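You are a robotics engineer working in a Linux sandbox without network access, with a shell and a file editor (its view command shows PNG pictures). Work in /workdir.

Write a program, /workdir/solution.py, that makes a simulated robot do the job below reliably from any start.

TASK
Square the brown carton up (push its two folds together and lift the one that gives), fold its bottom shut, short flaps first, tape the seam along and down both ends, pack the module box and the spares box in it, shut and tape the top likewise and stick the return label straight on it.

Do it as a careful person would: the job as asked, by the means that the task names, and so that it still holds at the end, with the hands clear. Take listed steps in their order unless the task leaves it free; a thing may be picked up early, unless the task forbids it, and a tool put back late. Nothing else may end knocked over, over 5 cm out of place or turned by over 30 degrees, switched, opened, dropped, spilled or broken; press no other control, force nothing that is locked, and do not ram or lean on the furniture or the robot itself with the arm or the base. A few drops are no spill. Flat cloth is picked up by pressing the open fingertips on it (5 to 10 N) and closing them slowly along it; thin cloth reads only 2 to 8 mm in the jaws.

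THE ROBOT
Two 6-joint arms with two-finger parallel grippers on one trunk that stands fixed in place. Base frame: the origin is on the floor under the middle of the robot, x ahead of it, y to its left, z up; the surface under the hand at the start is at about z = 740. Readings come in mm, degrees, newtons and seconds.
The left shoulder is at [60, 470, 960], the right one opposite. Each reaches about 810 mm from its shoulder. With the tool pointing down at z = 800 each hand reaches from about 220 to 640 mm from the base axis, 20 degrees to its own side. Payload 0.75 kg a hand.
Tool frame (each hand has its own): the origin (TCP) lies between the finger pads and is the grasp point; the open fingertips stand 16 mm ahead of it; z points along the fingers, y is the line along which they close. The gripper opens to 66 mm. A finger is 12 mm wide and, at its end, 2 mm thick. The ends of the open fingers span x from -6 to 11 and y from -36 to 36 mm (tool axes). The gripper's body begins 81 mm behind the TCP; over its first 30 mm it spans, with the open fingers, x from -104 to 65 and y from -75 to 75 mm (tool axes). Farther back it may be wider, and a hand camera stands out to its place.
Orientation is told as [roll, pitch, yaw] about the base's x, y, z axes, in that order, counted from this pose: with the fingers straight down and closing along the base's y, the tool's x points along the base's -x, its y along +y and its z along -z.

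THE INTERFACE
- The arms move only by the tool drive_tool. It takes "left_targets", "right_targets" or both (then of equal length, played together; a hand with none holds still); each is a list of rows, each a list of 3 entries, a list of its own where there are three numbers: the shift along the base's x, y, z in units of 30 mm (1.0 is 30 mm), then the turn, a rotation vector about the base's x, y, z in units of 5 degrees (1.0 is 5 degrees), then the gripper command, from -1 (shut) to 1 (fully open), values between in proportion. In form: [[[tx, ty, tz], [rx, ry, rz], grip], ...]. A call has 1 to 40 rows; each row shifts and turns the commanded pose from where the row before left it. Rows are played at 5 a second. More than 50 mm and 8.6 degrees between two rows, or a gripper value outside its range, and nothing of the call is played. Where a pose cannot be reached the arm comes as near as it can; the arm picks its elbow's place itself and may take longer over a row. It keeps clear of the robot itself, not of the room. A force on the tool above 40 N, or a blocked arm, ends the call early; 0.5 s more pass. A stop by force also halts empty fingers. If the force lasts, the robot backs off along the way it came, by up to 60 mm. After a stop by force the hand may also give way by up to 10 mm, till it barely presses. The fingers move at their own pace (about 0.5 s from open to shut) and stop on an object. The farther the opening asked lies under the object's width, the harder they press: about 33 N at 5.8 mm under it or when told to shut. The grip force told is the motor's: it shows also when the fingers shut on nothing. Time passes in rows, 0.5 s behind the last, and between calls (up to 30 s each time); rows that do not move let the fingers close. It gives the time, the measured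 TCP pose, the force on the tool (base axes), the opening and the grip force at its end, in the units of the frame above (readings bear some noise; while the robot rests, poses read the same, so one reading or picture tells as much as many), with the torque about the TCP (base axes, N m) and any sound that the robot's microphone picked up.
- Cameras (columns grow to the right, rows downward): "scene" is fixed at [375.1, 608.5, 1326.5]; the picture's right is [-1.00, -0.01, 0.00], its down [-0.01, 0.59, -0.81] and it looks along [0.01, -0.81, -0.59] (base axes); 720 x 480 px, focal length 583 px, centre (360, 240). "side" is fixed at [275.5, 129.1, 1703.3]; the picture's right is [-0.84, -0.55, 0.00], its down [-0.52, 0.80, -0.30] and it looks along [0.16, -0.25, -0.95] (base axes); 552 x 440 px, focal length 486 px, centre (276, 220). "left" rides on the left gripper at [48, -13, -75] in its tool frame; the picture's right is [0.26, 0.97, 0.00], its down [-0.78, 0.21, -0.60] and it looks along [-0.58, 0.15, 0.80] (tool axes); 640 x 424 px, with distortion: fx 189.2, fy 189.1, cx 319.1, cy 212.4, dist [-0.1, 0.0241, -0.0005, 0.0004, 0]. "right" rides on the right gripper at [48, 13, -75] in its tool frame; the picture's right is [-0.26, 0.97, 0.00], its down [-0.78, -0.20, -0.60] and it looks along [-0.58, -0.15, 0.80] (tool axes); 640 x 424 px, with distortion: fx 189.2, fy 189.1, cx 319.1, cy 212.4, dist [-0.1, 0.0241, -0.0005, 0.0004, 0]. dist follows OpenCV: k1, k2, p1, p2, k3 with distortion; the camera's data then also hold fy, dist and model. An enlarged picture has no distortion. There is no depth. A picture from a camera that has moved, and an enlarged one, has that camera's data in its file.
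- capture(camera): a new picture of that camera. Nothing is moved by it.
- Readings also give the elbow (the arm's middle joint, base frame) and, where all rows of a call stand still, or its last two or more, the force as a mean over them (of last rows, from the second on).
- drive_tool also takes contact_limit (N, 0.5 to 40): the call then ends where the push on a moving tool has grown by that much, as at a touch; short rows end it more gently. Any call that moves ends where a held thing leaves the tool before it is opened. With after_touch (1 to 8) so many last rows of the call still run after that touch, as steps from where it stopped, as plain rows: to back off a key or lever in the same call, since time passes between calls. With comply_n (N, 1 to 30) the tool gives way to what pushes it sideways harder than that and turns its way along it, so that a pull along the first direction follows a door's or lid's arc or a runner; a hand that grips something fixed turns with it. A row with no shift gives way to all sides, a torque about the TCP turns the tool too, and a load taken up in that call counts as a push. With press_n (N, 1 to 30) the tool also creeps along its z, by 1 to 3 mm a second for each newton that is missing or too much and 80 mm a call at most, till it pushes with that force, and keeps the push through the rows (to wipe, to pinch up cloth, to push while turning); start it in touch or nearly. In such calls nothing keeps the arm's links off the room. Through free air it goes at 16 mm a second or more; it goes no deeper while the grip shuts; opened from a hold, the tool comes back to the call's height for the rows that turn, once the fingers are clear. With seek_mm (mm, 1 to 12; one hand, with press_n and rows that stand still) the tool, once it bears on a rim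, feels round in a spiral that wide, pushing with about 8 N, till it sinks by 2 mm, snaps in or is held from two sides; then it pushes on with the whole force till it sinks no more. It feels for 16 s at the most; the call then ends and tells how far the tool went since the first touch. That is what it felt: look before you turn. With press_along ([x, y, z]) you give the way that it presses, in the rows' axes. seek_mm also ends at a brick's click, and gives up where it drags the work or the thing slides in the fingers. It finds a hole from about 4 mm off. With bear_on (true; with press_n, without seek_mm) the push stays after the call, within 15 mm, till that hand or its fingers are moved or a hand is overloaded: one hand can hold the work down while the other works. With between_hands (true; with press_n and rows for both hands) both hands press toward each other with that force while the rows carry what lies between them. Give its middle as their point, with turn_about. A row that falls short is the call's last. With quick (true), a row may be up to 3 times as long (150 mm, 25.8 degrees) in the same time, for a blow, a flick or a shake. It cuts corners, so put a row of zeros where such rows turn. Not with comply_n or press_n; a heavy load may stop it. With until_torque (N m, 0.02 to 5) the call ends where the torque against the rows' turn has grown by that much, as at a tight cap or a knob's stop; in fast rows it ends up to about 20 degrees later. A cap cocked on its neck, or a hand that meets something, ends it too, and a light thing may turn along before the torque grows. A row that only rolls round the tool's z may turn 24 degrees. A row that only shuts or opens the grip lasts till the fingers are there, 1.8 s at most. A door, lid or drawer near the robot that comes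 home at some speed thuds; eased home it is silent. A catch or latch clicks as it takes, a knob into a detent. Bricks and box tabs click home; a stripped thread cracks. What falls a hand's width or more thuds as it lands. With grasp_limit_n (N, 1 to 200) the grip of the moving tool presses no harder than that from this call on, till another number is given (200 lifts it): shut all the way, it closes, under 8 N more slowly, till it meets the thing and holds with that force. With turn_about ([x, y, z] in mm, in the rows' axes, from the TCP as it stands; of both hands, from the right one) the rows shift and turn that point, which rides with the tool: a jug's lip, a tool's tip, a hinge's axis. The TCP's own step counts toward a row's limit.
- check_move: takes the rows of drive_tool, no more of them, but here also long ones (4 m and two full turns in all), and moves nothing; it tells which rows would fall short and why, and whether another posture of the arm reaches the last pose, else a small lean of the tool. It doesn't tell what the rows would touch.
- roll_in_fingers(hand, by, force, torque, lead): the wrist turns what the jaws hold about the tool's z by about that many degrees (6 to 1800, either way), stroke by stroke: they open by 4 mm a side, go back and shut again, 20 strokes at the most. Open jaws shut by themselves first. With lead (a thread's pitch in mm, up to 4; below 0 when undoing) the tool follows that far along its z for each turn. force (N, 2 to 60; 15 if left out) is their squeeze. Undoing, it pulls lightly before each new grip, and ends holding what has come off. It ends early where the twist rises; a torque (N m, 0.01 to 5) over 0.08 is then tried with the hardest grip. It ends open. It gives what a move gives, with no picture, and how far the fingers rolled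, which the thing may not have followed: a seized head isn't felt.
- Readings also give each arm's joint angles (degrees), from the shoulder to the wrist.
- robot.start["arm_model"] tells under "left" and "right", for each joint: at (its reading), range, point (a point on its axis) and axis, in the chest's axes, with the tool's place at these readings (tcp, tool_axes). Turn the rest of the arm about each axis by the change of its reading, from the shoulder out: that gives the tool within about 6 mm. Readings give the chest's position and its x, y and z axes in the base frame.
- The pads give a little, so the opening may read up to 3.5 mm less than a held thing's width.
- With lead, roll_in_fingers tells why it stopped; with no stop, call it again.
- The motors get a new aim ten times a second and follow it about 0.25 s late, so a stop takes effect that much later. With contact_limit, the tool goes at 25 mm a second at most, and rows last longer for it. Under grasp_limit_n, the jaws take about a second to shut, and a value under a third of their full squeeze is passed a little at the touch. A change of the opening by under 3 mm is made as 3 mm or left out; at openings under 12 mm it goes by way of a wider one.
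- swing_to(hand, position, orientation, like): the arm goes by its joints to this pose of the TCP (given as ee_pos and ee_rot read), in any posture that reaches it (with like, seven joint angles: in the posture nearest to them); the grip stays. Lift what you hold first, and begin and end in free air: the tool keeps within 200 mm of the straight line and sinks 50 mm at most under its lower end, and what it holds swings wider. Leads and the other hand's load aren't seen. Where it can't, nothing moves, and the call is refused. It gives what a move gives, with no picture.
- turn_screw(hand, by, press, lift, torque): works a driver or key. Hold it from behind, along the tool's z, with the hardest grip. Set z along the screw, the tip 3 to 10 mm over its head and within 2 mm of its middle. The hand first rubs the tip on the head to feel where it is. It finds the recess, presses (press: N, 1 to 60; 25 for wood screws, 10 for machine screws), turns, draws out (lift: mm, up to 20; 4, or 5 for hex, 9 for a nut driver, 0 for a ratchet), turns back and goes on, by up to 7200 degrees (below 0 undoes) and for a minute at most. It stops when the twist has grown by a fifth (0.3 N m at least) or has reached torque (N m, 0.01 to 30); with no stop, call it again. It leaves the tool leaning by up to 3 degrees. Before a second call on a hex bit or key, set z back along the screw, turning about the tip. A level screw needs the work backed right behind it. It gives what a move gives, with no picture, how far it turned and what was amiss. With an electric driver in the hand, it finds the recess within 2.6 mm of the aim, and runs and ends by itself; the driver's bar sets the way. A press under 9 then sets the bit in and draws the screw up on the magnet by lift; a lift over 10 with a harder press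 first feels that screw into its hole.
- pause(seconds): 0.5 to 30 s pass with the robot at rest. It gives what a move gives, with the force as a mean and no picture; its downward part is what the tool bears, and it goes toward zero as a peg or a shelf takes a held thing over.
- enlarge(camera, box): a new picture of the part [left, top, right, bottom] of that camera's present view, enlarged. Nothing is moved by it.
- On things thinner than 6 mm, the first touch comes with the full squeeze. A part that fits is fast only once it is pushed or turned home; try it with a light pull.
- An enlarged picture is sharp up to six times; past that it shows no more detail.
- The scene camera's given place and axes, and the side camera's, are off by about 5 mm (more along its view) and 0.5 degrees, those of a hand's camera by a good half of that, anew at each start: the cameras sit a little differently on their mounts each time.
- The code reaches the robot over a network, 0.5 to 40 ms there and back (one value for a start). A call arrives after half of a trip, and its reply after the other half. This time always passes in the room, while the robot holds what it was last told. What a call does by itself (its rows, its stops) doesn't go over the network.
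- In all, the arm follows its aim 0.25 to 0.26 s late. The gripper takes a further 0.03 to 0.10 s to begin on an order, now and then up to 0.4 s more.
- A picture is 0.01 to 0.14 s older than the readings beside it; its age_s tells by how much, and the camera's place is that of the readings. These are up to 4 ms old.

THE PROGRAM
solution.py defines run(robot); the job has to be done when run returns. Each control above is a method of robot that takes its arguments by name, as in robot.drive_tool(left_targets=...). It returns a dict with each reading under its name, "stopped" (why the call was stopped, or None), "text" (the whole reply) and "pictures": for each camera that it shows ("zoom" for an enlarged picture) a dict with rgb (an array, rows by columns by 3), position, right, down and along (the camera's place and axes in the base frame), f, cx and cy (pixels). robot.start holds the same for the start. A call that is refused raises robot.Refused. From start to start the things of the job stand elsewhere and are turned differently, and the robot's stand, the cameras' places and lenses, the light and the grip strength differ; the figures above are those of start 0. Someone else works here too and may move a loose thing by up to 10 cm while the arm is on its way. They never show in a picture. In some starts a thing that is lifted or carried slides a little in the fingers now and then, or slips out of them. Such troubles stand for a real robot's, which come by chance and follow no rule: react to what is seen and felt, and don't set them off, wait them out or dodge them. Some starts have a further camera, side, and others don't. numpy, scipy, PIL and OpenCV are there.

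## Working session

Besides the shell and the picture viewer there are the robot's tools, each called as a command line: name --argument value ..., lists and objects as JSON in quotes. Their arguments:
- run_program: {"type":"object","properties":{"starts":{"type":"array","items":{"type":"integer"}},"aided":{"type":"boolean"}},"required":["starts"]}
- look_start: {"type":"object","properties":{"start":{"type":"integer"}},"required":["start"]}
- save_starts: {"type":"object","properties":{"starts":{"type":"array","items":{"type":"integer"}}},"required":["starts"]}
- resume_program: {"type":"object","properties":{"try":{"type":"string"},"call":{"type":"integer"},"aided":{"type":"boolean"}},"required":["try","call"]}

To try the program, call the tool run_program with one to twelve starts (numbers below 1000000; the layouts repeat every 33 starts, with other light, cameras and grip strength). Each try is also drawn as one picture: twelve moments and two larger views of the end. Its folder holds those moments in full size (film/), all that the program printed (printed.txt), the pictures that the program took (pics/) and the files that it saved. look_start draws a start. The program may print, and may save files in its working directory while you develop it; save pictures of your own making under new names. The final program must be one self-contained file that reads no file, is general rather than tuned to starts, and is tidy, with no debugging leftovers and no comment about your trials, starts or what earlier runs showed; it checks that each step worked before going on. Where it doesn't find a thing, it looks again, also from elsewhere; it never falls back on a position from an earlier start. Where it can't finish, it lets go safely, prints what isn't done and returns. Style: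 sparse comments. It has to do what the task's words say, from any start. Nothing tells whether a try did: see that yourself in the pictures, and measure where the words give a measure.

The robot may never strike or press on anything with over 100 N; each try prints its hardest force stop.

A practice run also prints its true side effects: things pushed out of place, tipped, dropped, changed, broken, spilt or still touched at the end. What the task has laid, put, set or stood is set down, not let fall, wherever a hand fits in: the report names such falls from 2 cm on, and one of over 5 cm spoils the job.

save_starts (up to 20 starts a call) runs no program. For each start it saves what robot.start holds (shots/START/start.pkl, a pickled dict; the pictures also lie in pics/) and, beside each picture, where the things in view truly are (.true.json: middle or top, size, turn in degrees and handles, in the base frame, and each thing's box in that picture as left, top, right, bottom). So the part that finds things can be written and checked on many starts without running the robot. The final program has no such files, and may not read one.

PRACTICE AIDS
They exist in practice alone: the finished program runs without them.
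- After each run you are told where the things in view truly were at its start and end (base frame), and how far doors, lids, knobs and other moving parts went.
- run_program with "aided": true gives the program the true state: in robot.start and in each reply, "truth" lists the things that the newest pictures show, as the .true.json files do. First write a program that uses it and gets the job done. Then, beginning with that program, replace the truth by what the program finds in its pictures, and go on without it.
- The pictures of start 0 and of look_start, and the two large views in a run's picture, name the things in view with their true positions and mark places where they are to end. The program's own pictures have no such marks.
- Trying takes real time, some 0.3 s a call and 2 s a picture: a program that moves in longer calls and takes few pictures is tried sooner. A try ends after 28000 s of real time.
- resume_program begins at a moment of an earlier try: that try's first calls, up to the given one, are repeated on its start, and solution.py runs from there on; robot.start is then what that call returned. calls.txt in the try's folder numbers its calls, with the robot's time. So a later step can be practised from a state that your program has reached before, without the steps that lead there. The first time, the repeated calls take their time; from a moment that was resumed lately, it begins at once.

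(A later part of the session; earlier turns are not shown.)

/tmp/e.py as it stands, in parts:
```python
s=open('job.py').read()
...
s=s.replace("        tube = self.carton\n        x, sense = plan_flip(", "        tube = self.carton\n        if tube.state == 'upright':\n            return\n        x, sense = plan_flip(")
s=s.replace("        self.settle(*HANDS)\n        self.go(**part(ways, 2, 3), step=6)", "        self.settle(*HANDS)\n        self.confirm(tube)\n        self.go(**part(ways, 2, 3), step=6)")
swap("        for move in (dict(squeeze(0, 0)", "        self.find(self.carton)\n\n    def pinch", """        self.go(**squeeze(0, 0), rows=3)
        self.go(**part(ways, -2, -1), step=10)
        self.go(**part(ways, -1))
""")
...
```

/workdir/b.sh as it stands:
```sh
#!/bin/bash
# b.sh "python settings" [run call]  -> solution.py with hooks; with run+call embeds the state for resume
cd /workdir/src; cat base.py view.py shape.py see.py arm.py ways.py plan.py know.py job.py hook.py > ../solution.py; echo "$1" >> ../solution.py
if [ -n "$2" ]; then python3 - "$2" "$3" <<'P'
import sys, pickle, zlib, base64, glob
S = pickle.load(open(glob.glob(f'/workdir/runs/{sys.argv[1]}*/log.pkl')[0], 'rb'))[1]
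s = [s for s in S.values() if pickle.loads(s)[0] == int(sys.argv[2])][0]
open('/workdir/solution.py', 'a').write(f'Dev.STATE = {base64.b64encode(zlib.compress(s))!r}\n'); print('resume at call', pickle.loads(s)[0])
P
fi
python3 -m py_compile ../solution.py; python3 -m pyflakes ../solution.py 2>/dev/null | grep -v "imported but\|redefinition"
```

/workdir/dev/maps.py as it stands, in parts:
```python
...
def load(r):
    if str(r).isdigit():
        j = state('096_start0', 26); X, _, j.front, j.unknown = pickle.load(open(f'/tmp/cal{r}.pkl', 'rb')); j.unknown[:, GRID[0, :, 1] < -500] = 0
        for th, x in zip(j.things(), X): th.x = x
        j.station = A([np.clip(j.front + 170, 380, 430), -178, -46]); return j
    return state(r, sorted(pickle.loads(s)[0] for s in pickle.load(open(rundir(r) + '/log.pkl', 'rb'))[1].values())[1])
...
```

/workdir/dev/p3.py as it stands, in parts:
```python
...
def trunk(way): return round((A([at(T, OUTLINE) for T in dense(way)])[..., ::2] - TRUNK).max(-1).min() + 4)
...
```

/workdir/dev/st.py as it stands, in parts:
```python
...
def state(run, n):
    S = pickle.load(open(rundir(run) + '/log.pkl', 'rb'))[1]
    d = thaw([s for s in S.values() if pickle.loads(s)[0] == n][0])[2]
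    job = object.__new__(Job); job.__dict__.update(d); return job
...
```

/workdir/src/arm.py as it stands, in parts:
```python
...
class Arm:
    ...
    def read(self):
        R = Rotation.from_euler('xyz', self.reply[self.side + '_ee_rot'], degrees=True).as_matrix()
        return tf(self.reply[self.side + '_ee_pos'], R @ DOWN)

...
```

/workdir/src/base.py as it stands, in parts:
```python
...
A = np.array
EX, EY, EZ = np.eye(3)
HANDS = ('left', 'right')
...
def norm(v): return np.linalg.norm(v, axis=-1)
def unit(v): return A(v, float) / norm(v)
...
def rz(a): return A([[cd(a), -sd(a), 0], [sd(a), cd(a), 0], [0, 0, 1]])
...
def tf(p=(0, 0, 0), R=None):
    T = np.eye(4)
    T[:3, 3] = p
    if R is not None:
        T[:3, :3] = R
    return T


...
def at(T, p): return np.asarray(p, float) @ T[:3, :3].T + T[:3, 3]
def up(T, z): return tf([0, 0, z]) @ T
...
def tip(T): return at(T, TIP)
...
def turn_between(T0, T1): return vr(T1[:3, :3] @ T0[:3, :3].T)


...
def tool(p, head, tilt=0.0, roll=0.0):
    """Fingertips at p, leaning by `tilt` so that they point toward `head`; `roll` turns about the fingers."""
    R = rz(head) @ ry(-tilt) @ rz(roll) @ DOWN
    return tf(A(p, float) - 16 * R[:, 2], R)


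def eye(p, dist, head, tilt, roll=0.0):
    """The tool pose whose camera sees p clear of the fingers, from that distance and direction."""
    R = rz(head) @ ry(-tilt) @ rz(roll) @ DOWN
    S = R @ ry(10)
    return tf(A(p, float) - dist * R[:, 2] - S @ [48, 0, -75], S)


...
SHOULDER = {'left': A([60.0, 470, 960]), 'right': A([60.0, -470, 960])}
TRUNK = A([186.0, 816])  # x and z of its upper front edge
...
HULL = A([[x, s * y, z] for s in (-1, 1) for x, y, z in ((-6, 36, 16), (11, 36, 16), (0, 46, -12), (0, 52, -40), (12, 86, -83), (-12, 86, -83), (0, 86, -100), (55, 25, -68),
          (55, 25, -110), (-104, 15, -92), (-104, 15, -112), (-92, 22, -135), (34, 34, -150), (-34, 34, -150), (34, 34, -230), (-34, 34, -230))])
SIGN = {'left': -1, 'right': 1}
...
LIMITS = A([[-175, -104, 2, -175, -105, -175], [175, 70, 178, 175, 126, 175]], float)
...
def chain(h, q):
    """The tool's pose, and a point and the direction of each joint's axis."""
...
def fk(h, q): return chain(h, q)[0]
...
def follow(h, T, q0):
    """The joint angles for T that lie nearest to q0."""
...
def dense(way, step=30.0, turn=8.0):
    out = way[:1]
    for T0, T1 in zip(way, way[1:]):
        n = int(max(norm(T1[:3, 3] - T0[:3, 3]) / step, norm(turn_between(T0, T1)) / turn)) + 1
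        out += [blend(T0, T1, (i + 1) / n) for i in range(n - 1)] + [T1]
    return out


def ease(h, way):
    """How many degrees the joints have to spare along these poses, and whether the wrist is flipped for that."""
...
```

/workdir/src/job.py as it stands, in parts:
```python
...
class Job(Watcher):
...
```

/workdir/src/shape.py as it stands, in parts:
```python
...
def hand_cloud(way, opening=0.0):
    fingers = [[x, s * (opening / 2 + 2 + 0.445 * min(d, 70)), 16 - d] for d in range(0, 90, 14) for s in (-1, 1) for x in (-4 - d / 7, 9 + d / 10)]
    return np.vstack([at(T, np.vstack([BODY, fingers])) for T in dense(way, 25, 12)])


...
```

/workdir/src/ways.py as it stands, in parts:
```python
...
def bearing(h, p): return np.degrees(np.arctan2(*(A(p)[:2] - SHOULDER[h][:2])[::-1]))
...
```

View /tmp/o.png

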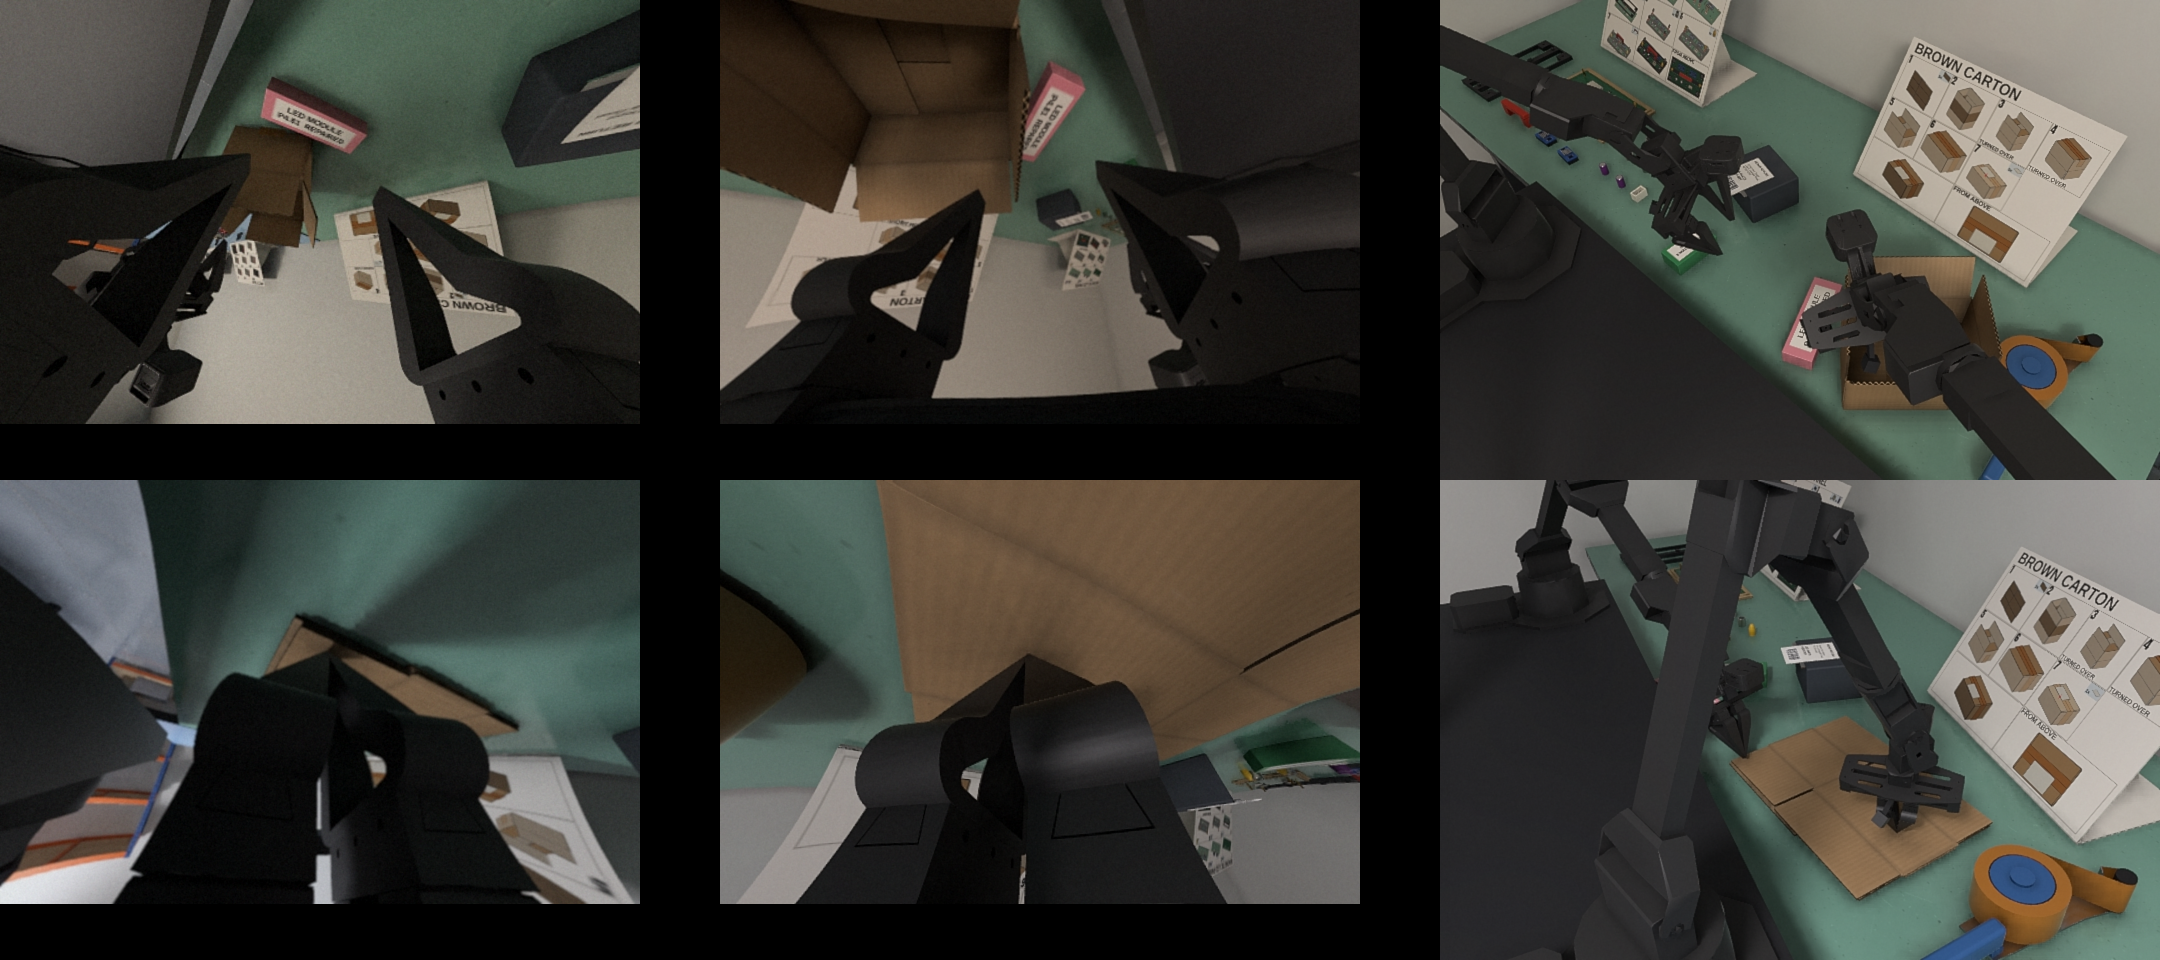

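```bash
cd /workdir; cat > /tmp/a.py <<'E'
exec(open('/workdir/dev/st.py').read())
for run, ns in (('126_start31', [70]), ('126_start32', [100]), ('127_start36', [40, 60, 82, 106, 191, 215])):
  for n in ns:
    job = state(run, n); arm = job.left
    for name, T in (('true', arm.goal), ('read', fk('left', arm.q - arm.offset))):
        P = at(T, HULL); d = (P[:, ::2] - TRUNK).max(1); i = d.argmin()
        print(run, n, name, 'tip', tip(T).round(), 'z', T[:3, 2].round(2), 'x', T[:3, 0].round(2), arm.q.round(), HULL[i], P[i].round(), d[i].round())
    print('    wrist', chain('left', arm.q - arm.offset)[1][3].round(), 'elbow', chain('left', arm.q - arm.offset)[1][2].round(), arm.offset)
E
python3 /tmp/a.py; grep -l "check_move" dev/* | head
```

```text
126_start31 70 true tip [280. -80. 750.] z [ 0.1 -0.5 -0.9] x [-0.3  0.8 -0.5] [ 67.  45.  85.   7.  21. -10.] [ 12 -86 -83] [179. -50. 830.] 14.0
126_start31 70 read tip [280. -84. 752.] z [ 0.2 -0.5 -0.8] x [-0.3  0.8 -0.5] [ 67.  45.  85.   7.  21. -10.] [ 12 -86 -83] [179. -52. 831.] 15.0
    wrist [245.  23. 937.] elbow [ 157.  235. 1130.] [-0.4  0.2 -0.6 -0.5  1.7  0.2]
126_start32 100 true tip [274. -60. 753.] z [ 0.1 -0.7 -0.7] x [-0.1  0.7 -0.7] [ 62.  42.  98. -92. -16.  73.] [ 12 -86 -83] [183.  10. 819.] 3.0
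126_start32 100 read tip [265. -65. 753.] z [ 0.  -0.7 -0.7] x [ 0.   0.7 -0.7] [ 62.  42.  98. -92. -16.  73.] [ 12 -86 -83] [177.  10. 816.] -0.0
    wrist [260.  80. 913.] elbow [ 172.  252. 1143.] [-0.7 -0.1  0.3  1.8  0.8  1.8]
127_start36 40 true tip [275. -82. 753.] z [ 0.2 -0.5 -0.9] x [-0.3  0.8 -0.5] [69. 45. 85. -2. 21.  4.] [ 12 -86 -83] [173. -61. 833.] 17.0
127_start36 40 read tip [276. -81. 752.] z [ 0.2 -0.5 -0.9] x [-0.3  0.8 -0.5] [69. 45. 85. -2. 21.  4.] [ 12 -86 -83] [174. -57. 832.] 16.0
    wrist [235.  17. 940.] elbow [ 152.  233. 1131.] [-0.   0.1  0.  -0.4 -0.5  2.5]
127_start36 60 true tip [276. -92. 752.] z [ 0.2 -0.5 -0.9] x [-0.3  0.8 -0.5] [69. 46. 82.  0. 21. -1.] [ 12 -86 -83] [174. -66. 832.] 16.0
127_start36 60 read tip [277. -90. 752.] z [ 0.2 -0.5 -0.9] x [-0.3  0.8 -0.5] [69. 46. 82.  0. 21. -1.] [ 12 -86 -83] [175. -62. 831.] 15.0
    wrist [239.  11. 939.] elbow [ 154.  230. 1125.] [-0.   0.1  0.  -0.4 -0.5  2.5]
127_start36 82 true tip [273. -97. 752.] z [ 0.2 -0.5 -0.9] x [-0.3  0.8 -0.5] [69. 47. 80.  2. 23. -2.] [ 12 -86 -83] [172. -71. 833.] 17.0
127_start36 82 read tip [274. -96. 752.] z [ 0.2 -0.5 -0.9] x [-0.3  0.8 -0.5] [69. 47. 80.  2. 23. -2.] [ 12 -86 -83] [173. -67. 832.] 16.0
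    wrist [239.   4. 940.] elbow [ 153.  228. 1122.] [-0.   0.1  0.  -0.4 -0.5  2.5]
127_start36 106 true tip [ 272. -103.  753.] z [ 0.2 -0.5 -0.9] x [-0.3  0.8 -0.5] [69. 48. 79.  2. 23. -3.] [ 12 -86 -83] [171. -75. 833.] 17.0
127_start36 106 read tip [ 273. -102.  753.] z [ 0.2 -0.5 -0.9] x [-0.2  0.8 -0.5] [69. 48. 79.  2. 23. -3.] [ 12 -86 -83] [172. -71. 832.] 16.0
    wrist [238.  -1. 941.] elbow [ 153.  225. 1118.] [-0.   0.1  0.  -0.4 -0.5  2.5]
127_start36 191 true tip [ 264. -107.  764.] z [ 0.2 -0.5 -0.9] x [-0.3  0.8 -0.5] [70. 46. 79.  0. 25. -1.] [  0 -52 -40] [205. -98. 812.] 19.0
127_start36 191 read tip [ 265. -106.  764.] z [ 0.2 -0.5 -0.9] x [-0.2  0.8 -0.5] [70. 46. 79.  0. 25. -1.] [  0 -52 -40] [206. -95. 812.] 20.0
    wrist [230.  -5. 951.] elbow [ 147.  227. 1124.] [-0.   0.1  0.  -0.4 -0.5  2.5]
127_start36 215 true tip [ 264. -107.  760.] z [ 0.2 -0.5 -0.9] x [-0.3  0.8 -0.5] [70. 47. 78.  1. 25. -1.] [  0 -52 -40] [206. -98. 809.] 20.0
127_start36 215 read tip [ 265. -106.  760.] z [ 0.2 -0.5 -0.9] x [-0.2  0.8 -0.5] [70. 47. 78.  1. 25. -1.] [  0 -52 -40] [207. -95. 808.] 21.0
    wrist [231.  -6. 949.] elbow [ 148.  225. 1121.] [-0.   0.1  0.  -0.4 -0.5  2.5]
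dev/x_trunk.py
```

```bash
cd /workdir; cat dev/x_trunk.py; grep -l "x_trunk\|check_move" runs/*/solution.py | head -3; d=$(dirname $(grep -l "check_move" runs/*/solution.py | tail -1)); echo $d; head -c 1800 $d/printed.txt
```

```text
import re
def run(robot):
    job = Job(robot); arm = job.right; out = []
    T0 = arm.read(); T0 = arm.aim
    def rows(Ts):
        R, last = [], T0
        for T in Ts:
            R.append([((T[:3, 3] - last[:3, 3]) / 30).tolist(), (turn_between(last, T) / 5).tolist(), G]); last = T
        return R
    global G
    for G, tilt, head, roll in [(1, 0, 0, r) for r in (0, 45, 65, 90, 135, 180)] + [(-1, 0, 0, 90), (1, 20, 60, 0), (1, 20, 60, 90), (1, 20, 30, 0), (1, 40, 60, 0)]:
        line = []
        for x in (200, 215, 230, 245, 260, 275, 290, 310, 330):
            a, b = tool([330, -50, 930], head, tilt, roll / 2), tool([x, -20, 900], head, tilt, roll)
            r = robot.check_move(right_targets=rows([a, b, tool([x, -20, 750], head, tilt, roll)]))
            m = re.findall(r'row (\d): ([^;]*); short by ([\d.]+) mm', r['text'])
            if not out: print(r['text'][:600]); out.append(1)
            line.append('ok' if not m else '/'.join(f"{k}:{750 + float(d):.0f}" + ('' if 'body' in w else '?') for k, w, d in m))
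        print(G, tilt, head, roll, *line)
runs/005_start28/solution.py
runs/043_start28/solution.py
runs/083_start3/solution.py
runs/121_start20
right hand would fall short: row 3 (row 3: the arm would meet the robot's body; short by 27.0 mm and 0.0 degrees; no clear posture reaches the last pose from here; it does with the tool turned by [-11.0, 11.0, 0.0] degrees about the base axes)
1 0 0 0 3:777 ok ok ok ok ok ok ok ok
1 0 0 45 3:834 3:817 3:785 ok ok ok ok ok ok
1 0 0 65 3:834 3:828 3:798 ok ok ok ok ok ok
1 0 0 90 3:832 3:826 3:793 ok ok ok ok ok ok
1 0 0 135 3:833 3:809 3:784 ok ok ok ok ok ok
1 0 0 180 3:777 ok ok ok ok ok ok ok ok
-1 0 0 90 3:832 3:826 3:793 ok ok ok ok ok ok
1 20 60 0 3:837 3:831 3:811 3:790 3:755 ok ok ok ok
1 20 60 90 3:838 3:822 3:805 3:763 ok ok ok ok ok
1 20 30 0 3:837 3:819 3:800 3:786 3:766 ok ok ok ok
1 40 60 0 3:839 3:834 3:822 3:809 3:799 3:775 3:820? ok 3:806?
```

```bash
cd /workdir; cat > /tmp/x.py <<'E'
import re
def run(robot):
    job = Job(robot); out = []; rng = np.random.default_rng(1)
    while len(out) < 900:
        h = HANDS[len(out) % 2]; arm = job.arm[h]
        y, z = rng.uniform(-260, 260) , rng.uniform(742, 835)
        head = bearing(h, [260, y]) + rng.uniform(-60, 60); tilt = rng.uniform(0, 55); roll = rng.choice([0, 0, 90, -90, 180, rng.uniform(-180, 180)]) + rng.uniform(-15, 15)
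        G = rng.choice([-1, -1, 1])
        if rng.random() < 0.5: b, c = tool([rng.uniform(330, 400), y, z], head, tilt, roll), tool([200, y, z], head, tilt, roll)
        else:
            x = rng.uniform(215, 300); b, c = tool([x, y, 880], head, tilt, roll), tool([x, y, 735], head, tilt, roll)
        a = tool([380, y * 0.5 - SIGN[h] * 60, 930], head, tilt, roll)
        way = dense([arm.aim, a, up(b, 900 - b[2, 3]), b], 200, 40)
        q = arm.q; ok = True
        for T in dense(way + [c], 25, 8):
            q = follow(h, T, q)
            if q is None or min((q - LIMITS[0]).min(), (LIMITS[1] - q).min()) < 5 or abs(q[4]) < 6: ok = False; break
        P = at(c, HULL)
        if not ok or (P[:, ::2] - TRUNK).max(1).min() > 15 or (at(b, HULL)[:, ::2] - TRUNK).max(1).min() < 25: continue
        way = way + [c]
        rows = [[((B[:3, 3] - A_[:3, 3]) / 30).tolist(), (turn_between(A_, B) / 5).tolist(), float(G)] for A_, B in zip(way, way[1:])]
        try: text = robot.check_move(**{h + '_targets': rows})['text']
        except robot.Refused as why: text = 'refused ' + str(why)
        out.append((h, G, b, c, len(rows), text))
    pickle.dump((out, {h: (job.arm[h].aim, job.arm[h].read()) for h in HANDS}), open('trunk.pkl', 'wb'))
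    print(out[0][-1][:500]); print(out[1][-1][:500])
E
./b.sh "$(cat /tmp/x.py)"
```

```text
(no output)
```

run_program --starts '[36]' --aided true

```text
start 36: the program ran to its end; ended at 38 s after 900 calls; force stops 0; side effects: none; picture: runs/128_start36/film.png
truly, at the start (base frame, mm): brown carton middle [384.0, -143.0, 742.0], turned -80.0 degrees; module box middle [240.0, 130.0, 755.0], turned -74.0 degrees; brown carton inside top [342.0, -151.0, 813.0], turned -80.0 degrees; spares box middle [359.0, 167.0, 756.0], turned -24.0 degrees; return label middle [470.0, 93.0, 815.0], turned -104.0 degrees; brown carton left wall middle [378.0, -114.0, 748.0], turned to 2.0 degrees (shut 90.0, open 0.0); brown carton left bottom flap middle [300.0, -128.0, 748.0], turned to 0.0 degrees (shut 90.0, open 0.0); brown carton front bottom flap middle [301.0, -158.0, 742.0], turned to 0.0 degrees (shut 90.0, open 0.0); brown carton left top flap middle [457.0, -100.0, 748.0], turned to 0.0 degrees (shut 90.0, open 0.0); brown carton back wall middle [409.0, -281.0, 751.0], turned to 178.0 degrees (shut 90.0, open 0.0); brown carton front top flap middle [466.0, -128.0, 742.0], turned to 0.0 degrees (shut 90.0, open 0.0); label feeder middle [502.0, 85.0, 777.0], turned -104.0 degrees; brown carton back bottom flap middle [326.0, -296.0, 751.0], turned to 0.0 degrees (shut 90.0, open 0.0); brown carton back top flap middle [491.0, -266.0, 751.0], turned to 0.0 degrees (shut 90.0, open 0.0); brown carton right wall middle [414.0, -311.0, 744.0], turned to 2.0 degrees (shut 90.0, open 0.0); brown carton right bottom flap middle [335.0, -325.0, 744.0], turned to -0.0 degrees (shut 90.0, open 0.0)
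truly, at the end (base frame, mm): brown carton middle [384.0, -143.0, 742.0], turned -80.0 degrees; module box middle [240.0, 130.0, 755.0], turned -74.0 degrees; brown carton inside top [342.0, -151.0, 813.0], turned -80.0 degrees; spares box middle [359.0, 167.0, 756.0], turned -24.0 degrees; return label middle [470.0, 93.0, 815.0], turned -104.0 degrees; brown carton left wall middle [378.0, -114.0, 748.0], turned to 2.0 degrees (shut 90.0, open 0.0); brown carton left bottom flap middle [300.0, -128.0, 748.0], turned to 0.0 degrees (shut 90.0, open 0.0); brown carton front bottom flap middle [301.0, -158.0, 742.0], turned to 0.0 degrees (shut 90.0, open 0.0); brown carton left top flap middle [457.0, -100.0, 748.0], turned to 0.0 degrees (shut 90.0, open 0.0); brown carton back wall middle [409.0, -281.0, 751.0], turned to 178.0 degrees (shut 90.0, open 0.0); brown carton front top flap middle [466.0, -128.0, 742.0], turned to 0.0 degrees (shut 90.0, open 0.0); label feeder middle [502.0, 85.0, 777.0], turned -104.0 degrees; brown carton back bottom flap middle [326.0, -296.0, 751.0], turned to 0.0 degrees (shut 90.0, open 0.0); brown carton back top flap middle [491.0, -266.0, 751.0], turned to 0.0 degrees (shut 90.0, open 0.0); brown carton right wall middle [414.0, -311.0, 744.0], turned to 2.0 degrees (shut 90.0, open 0.0); brown carton right bottom flap middle [335.0, -325.0, 744.0], turned to -0.0 degrees (shut 90.0, open 0.0)
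truly, parts that move: brown carton left wall turns from 90 (shut) to 0 (open) degrees: 2 at the start, 2 to 2 on the way, 2 at the end; brown carton left bottom flap turns from 90 (shut) to 0 (open) degrees: 0 at the start, 0 to 0 on the way, 0 at the end; brown carton front bottom flap turns from 90 (shut) to 0 (open) degrees: 0 at the start, 0 to 0 on the way, 0 at the end; brown carton left top flap turns from 90 (shut) to 0 (open) degrees: 0 at the start, 0 to 0 on the way, 0 at the end; brown carton back wall turns from 90 (shut) to 0 (open) degrees: 178 at the start, 178 to 178 on the way, 178 at the end; brown carton front top flap turns from 90 (shut) to 0 (open) degrees: 0 at the start, 0 to 0 on the way, 0 at the end; brown carton back bottom flap turns from 90 (shut) to 0 (open) degrees: 0 at the start, 0 to 0 on the way, 0 at the end; brown carton back top flap turns from 90 (shut) to 0 (open) degrees: 0 at the start, 0 to 0 on the way, 0 at the end
left hand would fall short: row 4 (row 4: the arm would meet the robot's body; short by 25.0 mm and 0.0 degrees; no clear posture reaches the last pose from here)
right hand would fall short: row 6 (row 6: the arm would meet the robot's body; short by 42.0 mm and 0.0 degrees; no clear posture reaches the last pose from here)
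```

```bash
cd /workdir; cat > /tmp/a.py <<'E'
exec(open('/workdir/dev/st.py').read())
import re, collections
out, st = pickle.load(open('/workdir/runs/128_start36/trunk.pkl', 'rb'))
S, kinds = [], collections.Counter()
for h, G, b, c, n, text in out:
    m = re.findall(r'row (\d+): ([^;]*); short by ([\d.]+) mm and ([\d.]+)', text)
    if not m: kinds['ok' if 'refused' not in text else 'refused'] += 1; S.append((h, G, c, False)); continue
    if len(m) > 1 or int(m[0][0]) != n or 'body' not in m[0][1] or float(m[0][3]) > 1: kinds['other'] += 1; continue
    d = float(m[0][2]); kinds['hit'] += 1
    S.append((h, G, tf(d * unit(b[:3, 3] - c[:3, 3])) @ c, True))
print(kinds); pickle.dump(S, open('/tmp/S.pkl', 'wb'))
H = [s for s in S if s[3]]
res = []
for h, G, T, _ in H:
    P = at(T, HULL); d = (P[:, ::2] - TRUNK).max(1); i = d.argmin(); res.append((d[i], i % (len(HULL) // 2), *P[i], G))
res = A(res); print(np.percentile(res[:, 0], [1, 10, 50, 90, 99]))
for i in np.unique(res[:, 1]):
    r = res[res[:, 1] == i]; print(HULL[int(i)], len(r), np.percentile(r[:, 0], [0, 10, 50, 90, 100]).round())
import matplotlib; matplotlib.use('Agg'); import matplotlib.pyplot as plt
f, ax = plt.subplots(1, 2, figsize=(14, 6)); ax[0].scatter(res[:, 2], res[:, 4], c=res[:, 1], s=8, cmap='tab20'); ax[1].scatter(res[:, 3], res[:, 0], c=res[:, 1], s=8, cmap='tab20'); plt.savefig('/tmp/o.png')
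E
python3 /tmp/a.py
```

```text
Counter({'hit': 706, 'ok': 156, 'other': 38})
[-9.2 -0.2  9.4 19.3 23.7]
[ -6 -36  16] 73 [-2. -1.  5. 13. 17.]
[ 11 -36  16] 157 [-6.  0.  7. 15. 21.]
[  0 -46 -12] 107 [-1.  4. 11. 16. 24.]
[  0 -52 -40] 111 [-0.  5. 15. 21. 25.]
[ 12 -86 -83] 54 [-12.  -6.   7.  21.  24.]
[-12 -86 -83] 40 [-9. -3.  7. 20. 23.]
[   0  -86 -100] 8 [-17. -16.  -4.   3.   5.]
[ 55 -25 -68] 108 [-6.  1. 12. 21. 26.]
[  55  -25 -110] 12 [-11. -10.  -4.   5.  15.]
[-104  -15  -92] 32 [ 6. 10. 17. 21. 23.]
[-104  -15 -112] 2 [3. 3. 4. 4. 4.]
[ -92  -22 -135] 2 [-3. -3. -2. -2. -2.]Traceback (most recent call last):
  File "/tmp/a.py", line 19, in <module>
    import matplotlib; matplotlib.use('Agg'); import matplotlib.pyplot as plt
    ^^^^^^^^^^^^^^^^^
ModuleNotFoundError: No module named 'matplotlib'
```

```bash
cd /workdir; cat > /tmp/a.py <<'E'
exec(open('/workdir/dev/st.py').read())
from scipy.optimize import least_squares
S = pickle.load(open('/tmp/S.pkl', 'rb'))
Ts = A([s[2] for s in S]); G = A([s[1] for s in S]); hit = A([s[3] for s in S]); side = A([SIGN[s[0]] for s in S])
def sdf(P, x0, z0):
    d = np.stack([P[..., 0] - x0, P[..., 2] - z0], -1)
    return norm(np.maximum(d, 0)) + np.minimum(d.max(-1), 0)
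def world(P): return np.einsum('nij,nkj->nki', Ts[:, :3, :3], P) + Ts[:, None, :3, 3]
O = {g: hand_cloud([np.eye(4)], 33 * (1 + g)) for g in (-1, 1)}
P = world(A([O[g] for g in G]))
for x0, z0 in ((186, 816), (176, 806), (166, 796), (176, 816), (166, 816), (186, 796), (156, 786)):
    d = sdf(P, x0, z0).min(1); print(x0, z0, np.percentile(d[hit], [1, 10, 50, 90, 99]).round(1))
d = sdf(P, 176, 806); i = d.argmin(1); W = P[np.arange(len(P)), i]; d = d.min(1)
for lo in range(-330, 330, 60):
    k = hit & (W[:, 1] >= lo) & (W[:, 1] < lo + 60)
    if k.any(): print('y', lo, k.sum(), np.percentile(d[k], [5, 50, 95]).round(1))
for lo in range(730, 850, 15):
    k = hit & (W[:, 2] >= lo) & (W[:, 2] < lo + 15)
    if k.any(): print('z', lo, k.sum(), np.percentile(d[k], [5, 50, 95]).round(1), np.percentile(W[k, 0], [5, 50, 95]).round())
E
python3 /tmp/a.py
```

```text
186 816 [-16.6  -3.5  11.7  29.9  38.7]
176 806 [-6.6  7.4 23.6 43.1 52.2]
166 796 [ 3.5 19.6 36.4 56.4 65.8]
176 816 [-9.6  4.  16.2 38.  44.5]
166 816 [-4.4  9.7 21.9 46.1 50.5]
186 796 [-8.2  5.2 26.3 41.6 55. ]
156 786 [15.1 32.9 48.5 69.7 79.8]
y -330 11 [15.  26.2 31.5]
y -270 47 [ 7.1 25.2 45.1]
y -210 65 [ 6.2 23.2 43.9]
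y -150 60 [ 2.4 22.8 46. ]
y -90 97 [ 1.2 23.3 45.4]
y -30 136 [ 2.7 22.8 44.7]
y 30 93 [-0.8 24.4 43.7]
y 90 76 [ 3.7 23.6 49.7]
y 150 52 [-1.1 23.9 49.7]
y 210 46 [11.3 26.  46. ]
y 270 14 [ 7.2 21.2 39.2]
z 775 4 [-4.1 16.8 30. ] [172. 193. 206.]
z 790 56 [-8.7  1.9 21.5] [166. 178. 197.]
z 805 275 [ 4.4 15.7 39.3] [177. 190. 214.]
z 820 288 [17.2 27.2 44.6] [144. 189. 215.]
z 835 76 [30.6 38.2 52.4] [158. 178. 213.]
```

```bash
cd /workdir; cat > /tmp/a.py <<'E'
exec(open('/workdir/dev/st.py').read())
import re
from scipy.optimize import least_squares
out, st = pickle.load(open('/workdir/runs/128_start36/trunk.pkl', 'rb'))
S = []
for h, G, b, c, n, text in out:
    m = re.findall(r'row (\d+): ([^;]*); short by ([\d.]+) mm and ([\d.]+)', text)
    if not m: S.append((h, G, c, 0, b)); continue
    if len(m) > 1 or int(m[0][0]) != n or 'body' not in m[0][1] or float(m[0][3]) > 1: continue
    S.append((h, G, c, float(m[0][2]), b))
pickle.dump(S, open('/tmp/S.pkl', 'wb'))
C = A([s[2] for s in S]); B = A([s[4] for s in S]); G = A([s[1] for s in S]); D = A([s[3] for s in S]); hit = D > 0
vert = np.abs(B[:, 2, 3] - C[:, 2, 3]) > 10
def sdf(P, x0, z0):
    d = np.stack([P[..., 0] - x0, P[..., 2] - z0], -1)
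    return norm(np.maximum(d, 0)) + np.minimum(d.max(-1), 0)
def world(Ts, P): return np.einsum('nij,nkj->nki', Ts[:, :3, :3], P) + Ts[:, None, :3, 3]
O = {g: hand_cloud([np.eye(4)], 33 * (1 + g)) for g in (-1, 1)}
L = A([O[g] for g in G])
T = C.copy(); u = B[:, :3, 3] - C[:, :3, 3]; T[:, :3, 3] += D[:, None] * u / norm(u)[:, None]
d1 = sdf(world(T, L), 186, 816).min(1); d2 = sdf(world(C, L), 186, 816).min(1) + D
for name, k in (('vert', hit & vert), ('horiz', hit & ~vert)):
    for lo, hi in ((0, 8), (8, 20), (20, 40), (40, 200)):
        j = k & (D > lo) & (D <= hi); print(name, lo, j.sum(), np.percentile(d1[j], [2, 10, 50, 90, 98]).round(), np.percentile(d2[j], [2, 10, 50, 90, 98]).round())
print('ok', np.percentile(sdf(world(C, L), 186, 816).min(1)[~hit], [0, 2, 10, 50]))
print(np.unique(D, return_counts=True)); print({h: (v[0][:3, 3], v[1][:3, 3]) for h, v in st.items()})
E
python3 /tmp/a.py
```

```text
vert 0 10 [-19. -17.   0.   7.  17.] [-13. -13.   2.   7.  17.]
vert 8 33 [-13.  -3.  11.  23.  25.] [ 2.  4. 14. 24. 25.]
vert 20 39 [-11.  -7.   6.  21.  25.] [ 4. 11. 18. 26. 37.]
vert 40 202 [-0.  4. 18. 35. 40.] [17. 26. 48. 67. 81.]
horiz 0 19 [-1.  2.  5. 14. 17.] [-1.  2.  8. 15. 20.]
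horiz 8 76 [-7.  1. 15. 29. 31.] [-2.  6. 20. 31. 34.]
horiz 20 159 [-8. -2. 17. 30. 34.] [ 0.  7. 27. 37. 41.]
horiz 40 168 [-17.  -9.   5.  23.  31.] [ 14.  22.  43.  83. 105.]
ok [-18.5 -11.4  -5.7   5.9]
(array([  0.,   3.,   4.,   5.,   6.,   7.,   8.,   9.,  10.,  11.,  12.,  13.,  14.,  15.,  16.,  17.,  18.,  19.,  20.,  21.,  22.,  23.,  24.,  25.,  26.,  27.,  28.,  29.,  30.,  31.,  32.,  33.,  34.,  35.,  36.,
        37.,  38.,  39.,  40.,  41.,  42.,  43.,  44.,  45.,  46.,  47.,  48.,  49.,  50.,  51.,  52.,  53.,  54.,  55.,  56.,  57.,  58.,  59.,  60.,  61.,  62.,  63.,  64.,  65.,  66.,  67.,  68.,  69.,  70.,  71.,
        72.,  73.,  74.,  75.,  76.,  77.,  78.,  79.,  80.,  82.,  83.,  84.,  85.,  86.,  87.,  88.,  89.,  90.,  91.,  92.,  94.,  95.,  96.,  97.,  98.,  99., 100., 101., 102., 103., 104., 105., 106., 107., 108.,
       109., 110., 111., 112., 114., 118., 121., 124., 126., 130., 153.]), array([156,   4,   4,   4,  10,   3,   4,  10,   4,   5,  10,   5,  13,   8,   9,  14,   9,   7,  15,  13,  16,  10,  14,  10,   7,  11,   4,  10,   8,  11,   7,  11,  11,  11,   9,   8,  10,   7,  10,  11,  14,  13,
         7,   2,   5,   3,   7,   5,   7,   7,   5,  10,   7,   3,   9,   7,   3,   9,   3,   4,   7,   5,   1,   7,   3,   4,   8,   4,   4,   4,   2,   2,   6,   6,   3,   5,   3,   8,   6,   4,   6,   5,   4,  14,
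         5,   7,   3,   1,   3,   5,   7,   4,   4,   6,   2,   1,   4,   7,   1,   5,   8,   1,   6,   2,   2,   4,   3,   2,   4,   1,   4,   1,   1,   2,   1,   1]))
{'left': (array([332. , 120.5, 990.7]), array([331. , 120.5, 983.2])), 'right': (array([ 379.9, -173.8,  998.4]), array([ 378.9, -173.8,  990.9]))}
```

```bash
cd /workdir; cat > /tmp/b.py <<'E'
exec(open('/workdir/dev/st.py').read())
from scipy.optimize import least_squares
S = pickle.load(open('/tmp/S.pkl', 'rb'))
C = A([s[2] for s in S]); B = A([s[4] for s in S]); G = A([s[1] for s in S]); D = A([s[3] for s in S]); hit = D > 0
T = C.copy(); u = B[:, :3, 3] - C[:, :3, 3]; T[:, :3, 3] += D[:, None] * u / norm(u)[:, None]
def sdf(P, x0, z0):
    d = np.stack([P[..., 0] - x0, P[..., 2] - z0], -1)
    return norm(np.maximum(d, 0)) + np.minimum(d.max(-1), 0)
def world(Ts, P): return np.einsum('nij,kj->nki', Ts[:, :3, :3], P) + Ts[:, None, :3, 3]
def dist(p):
    s = p[2:].reshape(-1, 4); P = np.vstack([s[:, :3], s[:, :3] * [1, -1, 1]]); r = np.r_[s[:, 3], s[:, 3]]
    return sdf(world(T, P), *p[:2]) - r
def res(p):
    d = dist(p).min(1); return np.r_[np.where(hit, d, np.minimum(d, 0)), 0.02 * (p - p0)]
best = None
for seed in range(6):
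    rng = np.random.default_rng(seed)
    p0 = np.r_[166, 796, A([[0, 10, 0, 35], [0, 25, -30, 40], [0, 20, -60, 45], [0, 70, -92, 35], [0, 35, -92, 40], [45, 13, -85, 45], [-80, 0, -110, 45], [-45, 0, -110, 45], [0, 0, -150, 55]]).ravel() + rng.normal(0, 5 * (seed > 0), 36)]
    r = least_squares(res, p0, loss='soft_l1', f_scale=2); print(r.cost, np.percentile(res(r.x)[:len(T)][hit], [2, 10, 50, 90, 98]).round(1))
    if best is None or r.cost < best.cost: best = r
p = best.x; print(p[:2]); i = dist(p).argmin(1) % 9; print(np.c_[p[2:].reshape(-1, 4), np.bincount(i[hit], minlength=9)])
d = dist(p).min(1)
for g in (-1, 1): print(g, np.percentile(d[hit & (G == g)], [10, 50, 90]))
vert = np.abs(u[:, 2]) > 10
for k in (vert, ~vert): print(np.percentile(d[hit & k], [10, 50, 90]))
for h in HANDS: print(h, np.percentile(d[hit & A([s[0] == h for s in S])], [10, 50, 90]))
E
python3 /tmp/b.py
```

```text
1409.4173001935237 [-6.3 -3.1  0.2  2.9  4.5]
1409.5038241128925 [-6.3 -3.2  0.1  2.8  4.5]
1252.1526735062075 [-6.6 -3.   0.2  2.5  4.1]
1366.2129936535034 [-6.6 -2.9  0.1  2.9  4.5]
1256.25472913947 [-6.6 -3.   0.2  2.5  4.2]
1180.680428419922 [-5.4 -2.9  0.1  2.5  4.4]
[172.5 831.9]
[[   1.8   30.4   -8.7   22.4  147. ]
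 [  -2.    31.9  -44.1   36.8  199. ]
 [  21.3   52.4  -49.3   14.6   82. ]
 [  -0.8   52.2  -88.9   32.9  153. ]
 [  -0.4   29.2  -95.1   37.6    0. ]
 [  56.5    9.6  -83.    13.6   80. ]
 [ -92.3   10.6 -114.    25.    40. ]
 [ -47.4    0.  -122.7   37.     1. ]
 [   3.3    0.3 -152.2   42.9    4. ]]
-1 [-2.9  0.1  2.3]
1 [-2.9  0.1  2.8]
[-2.6  0.2  2.4]
[-3.1  0.   2.6]
left [-2.9  0.2  2.6]
right [-2.7  0.   2.4]
```

```bash
cd /workdir; grep -n "TRUNK\|PILLAR\|HULL" src/*.py | cut -c1-170; cat > /tmp/x.py <<'E'
import re
def run(robot):
    job = Job(robot); out = []; rng = np.random.default_rng(2)
    while len(out) < 700:
        h = HANDS[len(out) % 2]; arm = job.arm[h]; s = SIGN[h]
        az, z = rng.uniform(-30, 50) * s, rng.uniform(745, 900); u = rz(az)[:, 0]; o = SHOULDER[h] * [1, 1, 0] + z * EZ
        head = az + rng.uniform(-35, 35); tilt = rng.uniform(15, 60); roll = rng.choice([0, 180, 180, rng.uniform(-180, 180)]) + rng.uniform(-15, 15)
        b, c = tool(o + 450 * u, head, tilt, roll), tool(o + rng.uniform(250, 330) * u, head, tilt, roll)
        a = tool(o + 450 * u + (950 - z) * EZ, head, tilt, roll)
        way = dense([arm.aim, a, b], 200, 40)
        q = arm.q; ok = True
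        for T in dense(way + [c], 25, 8):
            q = follow(h, T, q)
            if q is None or min((q - LIMITS[0]).min(), (LIMITS[1] - q).min()) < 2 or abs(q[4]) < 6: ok = False; break
        if not ok or ease(h, [b, c])[0] > 15: continue
        way = way + [c]
        rows = [[((B[:3, 3] - A_[:3, 3]) / 30).tolist(), (turn_between(A_, B) / 5).tolist(), 0.5] for A_, B in zip(way, way[1:])]
        try: text = robot.check_move(**{h + '_targets': rows})['text']
        except robot.Refused as why: text = 'refused ' + str(why)
        out.append((h, 0, b, c, len(rows), text))
    pickle.dump((out, {}), open('trunk.pkl', 'wb'))
E
./b.sh "$(cat /tmp/x.py)"
```

```text
src/base.py:76:TRUNK = A([186.0, 816])  # x and z of its upper front edge
src/base.py:77:PILLAR = 127.0, 905.0  # radius and top of what bears each shoulder
src/base.py:78:HULL = A([[x, s * y, z] for s in (-1, 1) for x, y, z in ((-6, 36, 16), (11, 36, 16), (0, 46, -12), (0, 52, -40), (12, 86, -83), (-12, 86, -83), (0, 86, -10
src/base.py:140:    P = np.vstack([at(T, HULL) for T in way])
src/base.py:141:    off_body = min((P[:, ::2] - TRUNK).max(1).min(), np.maximum(norm((P - SHOULDER[h])[:, :2]) - PILLAR[0], P[:, 2] - PILLAR[1]).min())
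src/plan.py:50:    X = X[(edge > front - slack) & (spread_out(X, low(walls[walls[:, 2] > 25], 95))[..., 0].min(1) > TRUNK[0] + 2 - slack / 2)]
src/see.py:200:            np.where(GRID[..., 0] < TRUNK[0] + 10, TRUNK[1] - 10, BENCH + 35))
```

run_program --starts '[36]'

```text
start 36: the program ran to its end; ended at 36 s after 700 calls; force stops 0; side effects: none; picture: runs/129_start36/film.png
truly, at the start (base frame, mm): brown carton middle [384.0, -143.0, 742.0], turned -80.0 degrees; module box middle [240.0, 130.0, 755.0], turned -74.0 degrees; brown carton inside top [342.0, -151.0, 813.0], turned -80.0 degrees; spares box middle [359.0, 167.0, 756.0], turned -24.0 degrees; return label middle [470.0, 93.0, 815.0], turned -104.0 degrees; brown carton left wall middle [378.0, -114.0, 748.0], turned to 2.0 degrees (shut 90.0, open 0.0); brown carton left bottom flap middle [300.0, -128.0, 748.0], turned to 0.0 degrees (shut 90.0, open 0.0); brown carton front bottom flap middle [301.0, -158.0, 742.0], turned to 0.0 degrees (shut 90.0, open 0.0); brown carton left top flap middle [457.0, -100.0, 748.0], turned to 0.0 degrees (shut 90.0, open 0.0); brown carton back wall middle [409.0, -281.0, 751.0], turned to 178.0 degrees (shut 90.0, open 0.0); brown carton front top flap middle [466.0, -128.0, 742.0], turned to 0.0 degrees (shut 90.0, open 0.0); label feeder middle [502.0, 85.0, 777.0], turned -104.0 degrees; brown carton back bottom flap middle [326.0, -296.0, 751.0], turned to 0.0 degrees (shut 90.0, open 0.0); brown carton back top flap middle [491.0, -266.0, 751.0], turned to 0.0 degrees (shut 90.0, open 0.0); brown carton right wall middle [414.0, -311.0, 744.0], turned to 2.0 degrees (shut 90.0, open 0.0); brown carton right bottom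 flap middle [335.0, -325.0, 744.0], turned to -0.0 degrees (shut 90.0, open 0.0)
truly, at the end (base frame, mm): brown carton middle [384.0, -143.0, 742.0], turned -80.0 degrees; module box middle [240.0, 130.0, 755.0], turned -74.0 degrees; brown carton inside top [342.0, -151.0, 813.0], turned -80.0 degrees; spares box middle [359.0, 167.0, 756.0], turned -24.0 degrees; return label middle [470.0, 93.0, 815.0], turned -104.0 degrees; brown carton left wall middle [378.0, -114.0, 748.0], turned to 2.0 degrees (shut 90.0, open 0.0); brown carton left bottom flap middle [300.0, -128.0, 748.0], turned to 0.0 degrees (shut 90.0, open 0.0); brown carton front bottom flap middle [301.0, -158.0, 742.0], turned to 0.0 degrees (shut 90.0, open 0.0); brown carton left top flap middle [457.0, -100.0, 748.0], turned to 0.0 degrees (shut 90.0, open 0.0); brown carton back wall middle [409.0, -281.0, 751.0], turned to 178.0 degrees (shut 90.0, open 0.0); brown carton front top flap middle [466.0, -128.0, 742.0], turned to 0.0 degrees (shut 90.0, open 0.0); label feeder middle [502.0, 85.0, 777.0], turned -104.0 degrees; brown carton back bottom flap middle [326.0, -296.0, 751.0], turned to 0.0 degrees (shut 90.0, open 0.0); brown carton back top flap middle [491.0, -266.0, 751.0], turned to 0.0 degrees (shut 90.0, open 0.0); brown carton right wall middle [414.0, -311.0, 744.0], turned to 2.0 degrees (shut 90.0, open 0.0); brown carton right bottom flap middle [335.0, -325.0, 744.0], turned to -0.0 degrees (shut 90.0, open 0.0)
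truly, parts that move: brown carton left wall turns from 90 (shut) to 0 (open) degrees: 2 at the start, 2 to 2 on the way, 2 at the end; brown carton left bottom flap turns from 90 (shut) to 0 (open) degrees: 0 at the start, 0 to 0 on the way, 0 at the end; brown carton front bottom flap turns from 90 (shut) to 0 (open) degrees: 0 at the start, 0 to 0 on the way, 0 at the end; brown carton left top flap turns from 90 (shut) to 0 (open) degrees: 0 at the start, 0 to 0 on the way, 0 at the end; brown carton back wall turns from 90 (shut) to 0 (open) degrees: 178 at the start, 178 to 178 on the way, 178 at the end; brown carton front top flap turns from 90 (shut) to 0 (open) degrees: 0 at the start, 0 to 0 on the way, 0 at the end; brown carton back bottom flap turns from 90 (shut) to 0 (open) degrees: 0 at the start, 0 to 0 on the way, 0 at the end; brown carton back top flap turns from 90 (shut) to 0 (open) degrees: 0 at the start, 0 to 0 on the way, 0 at the end
```

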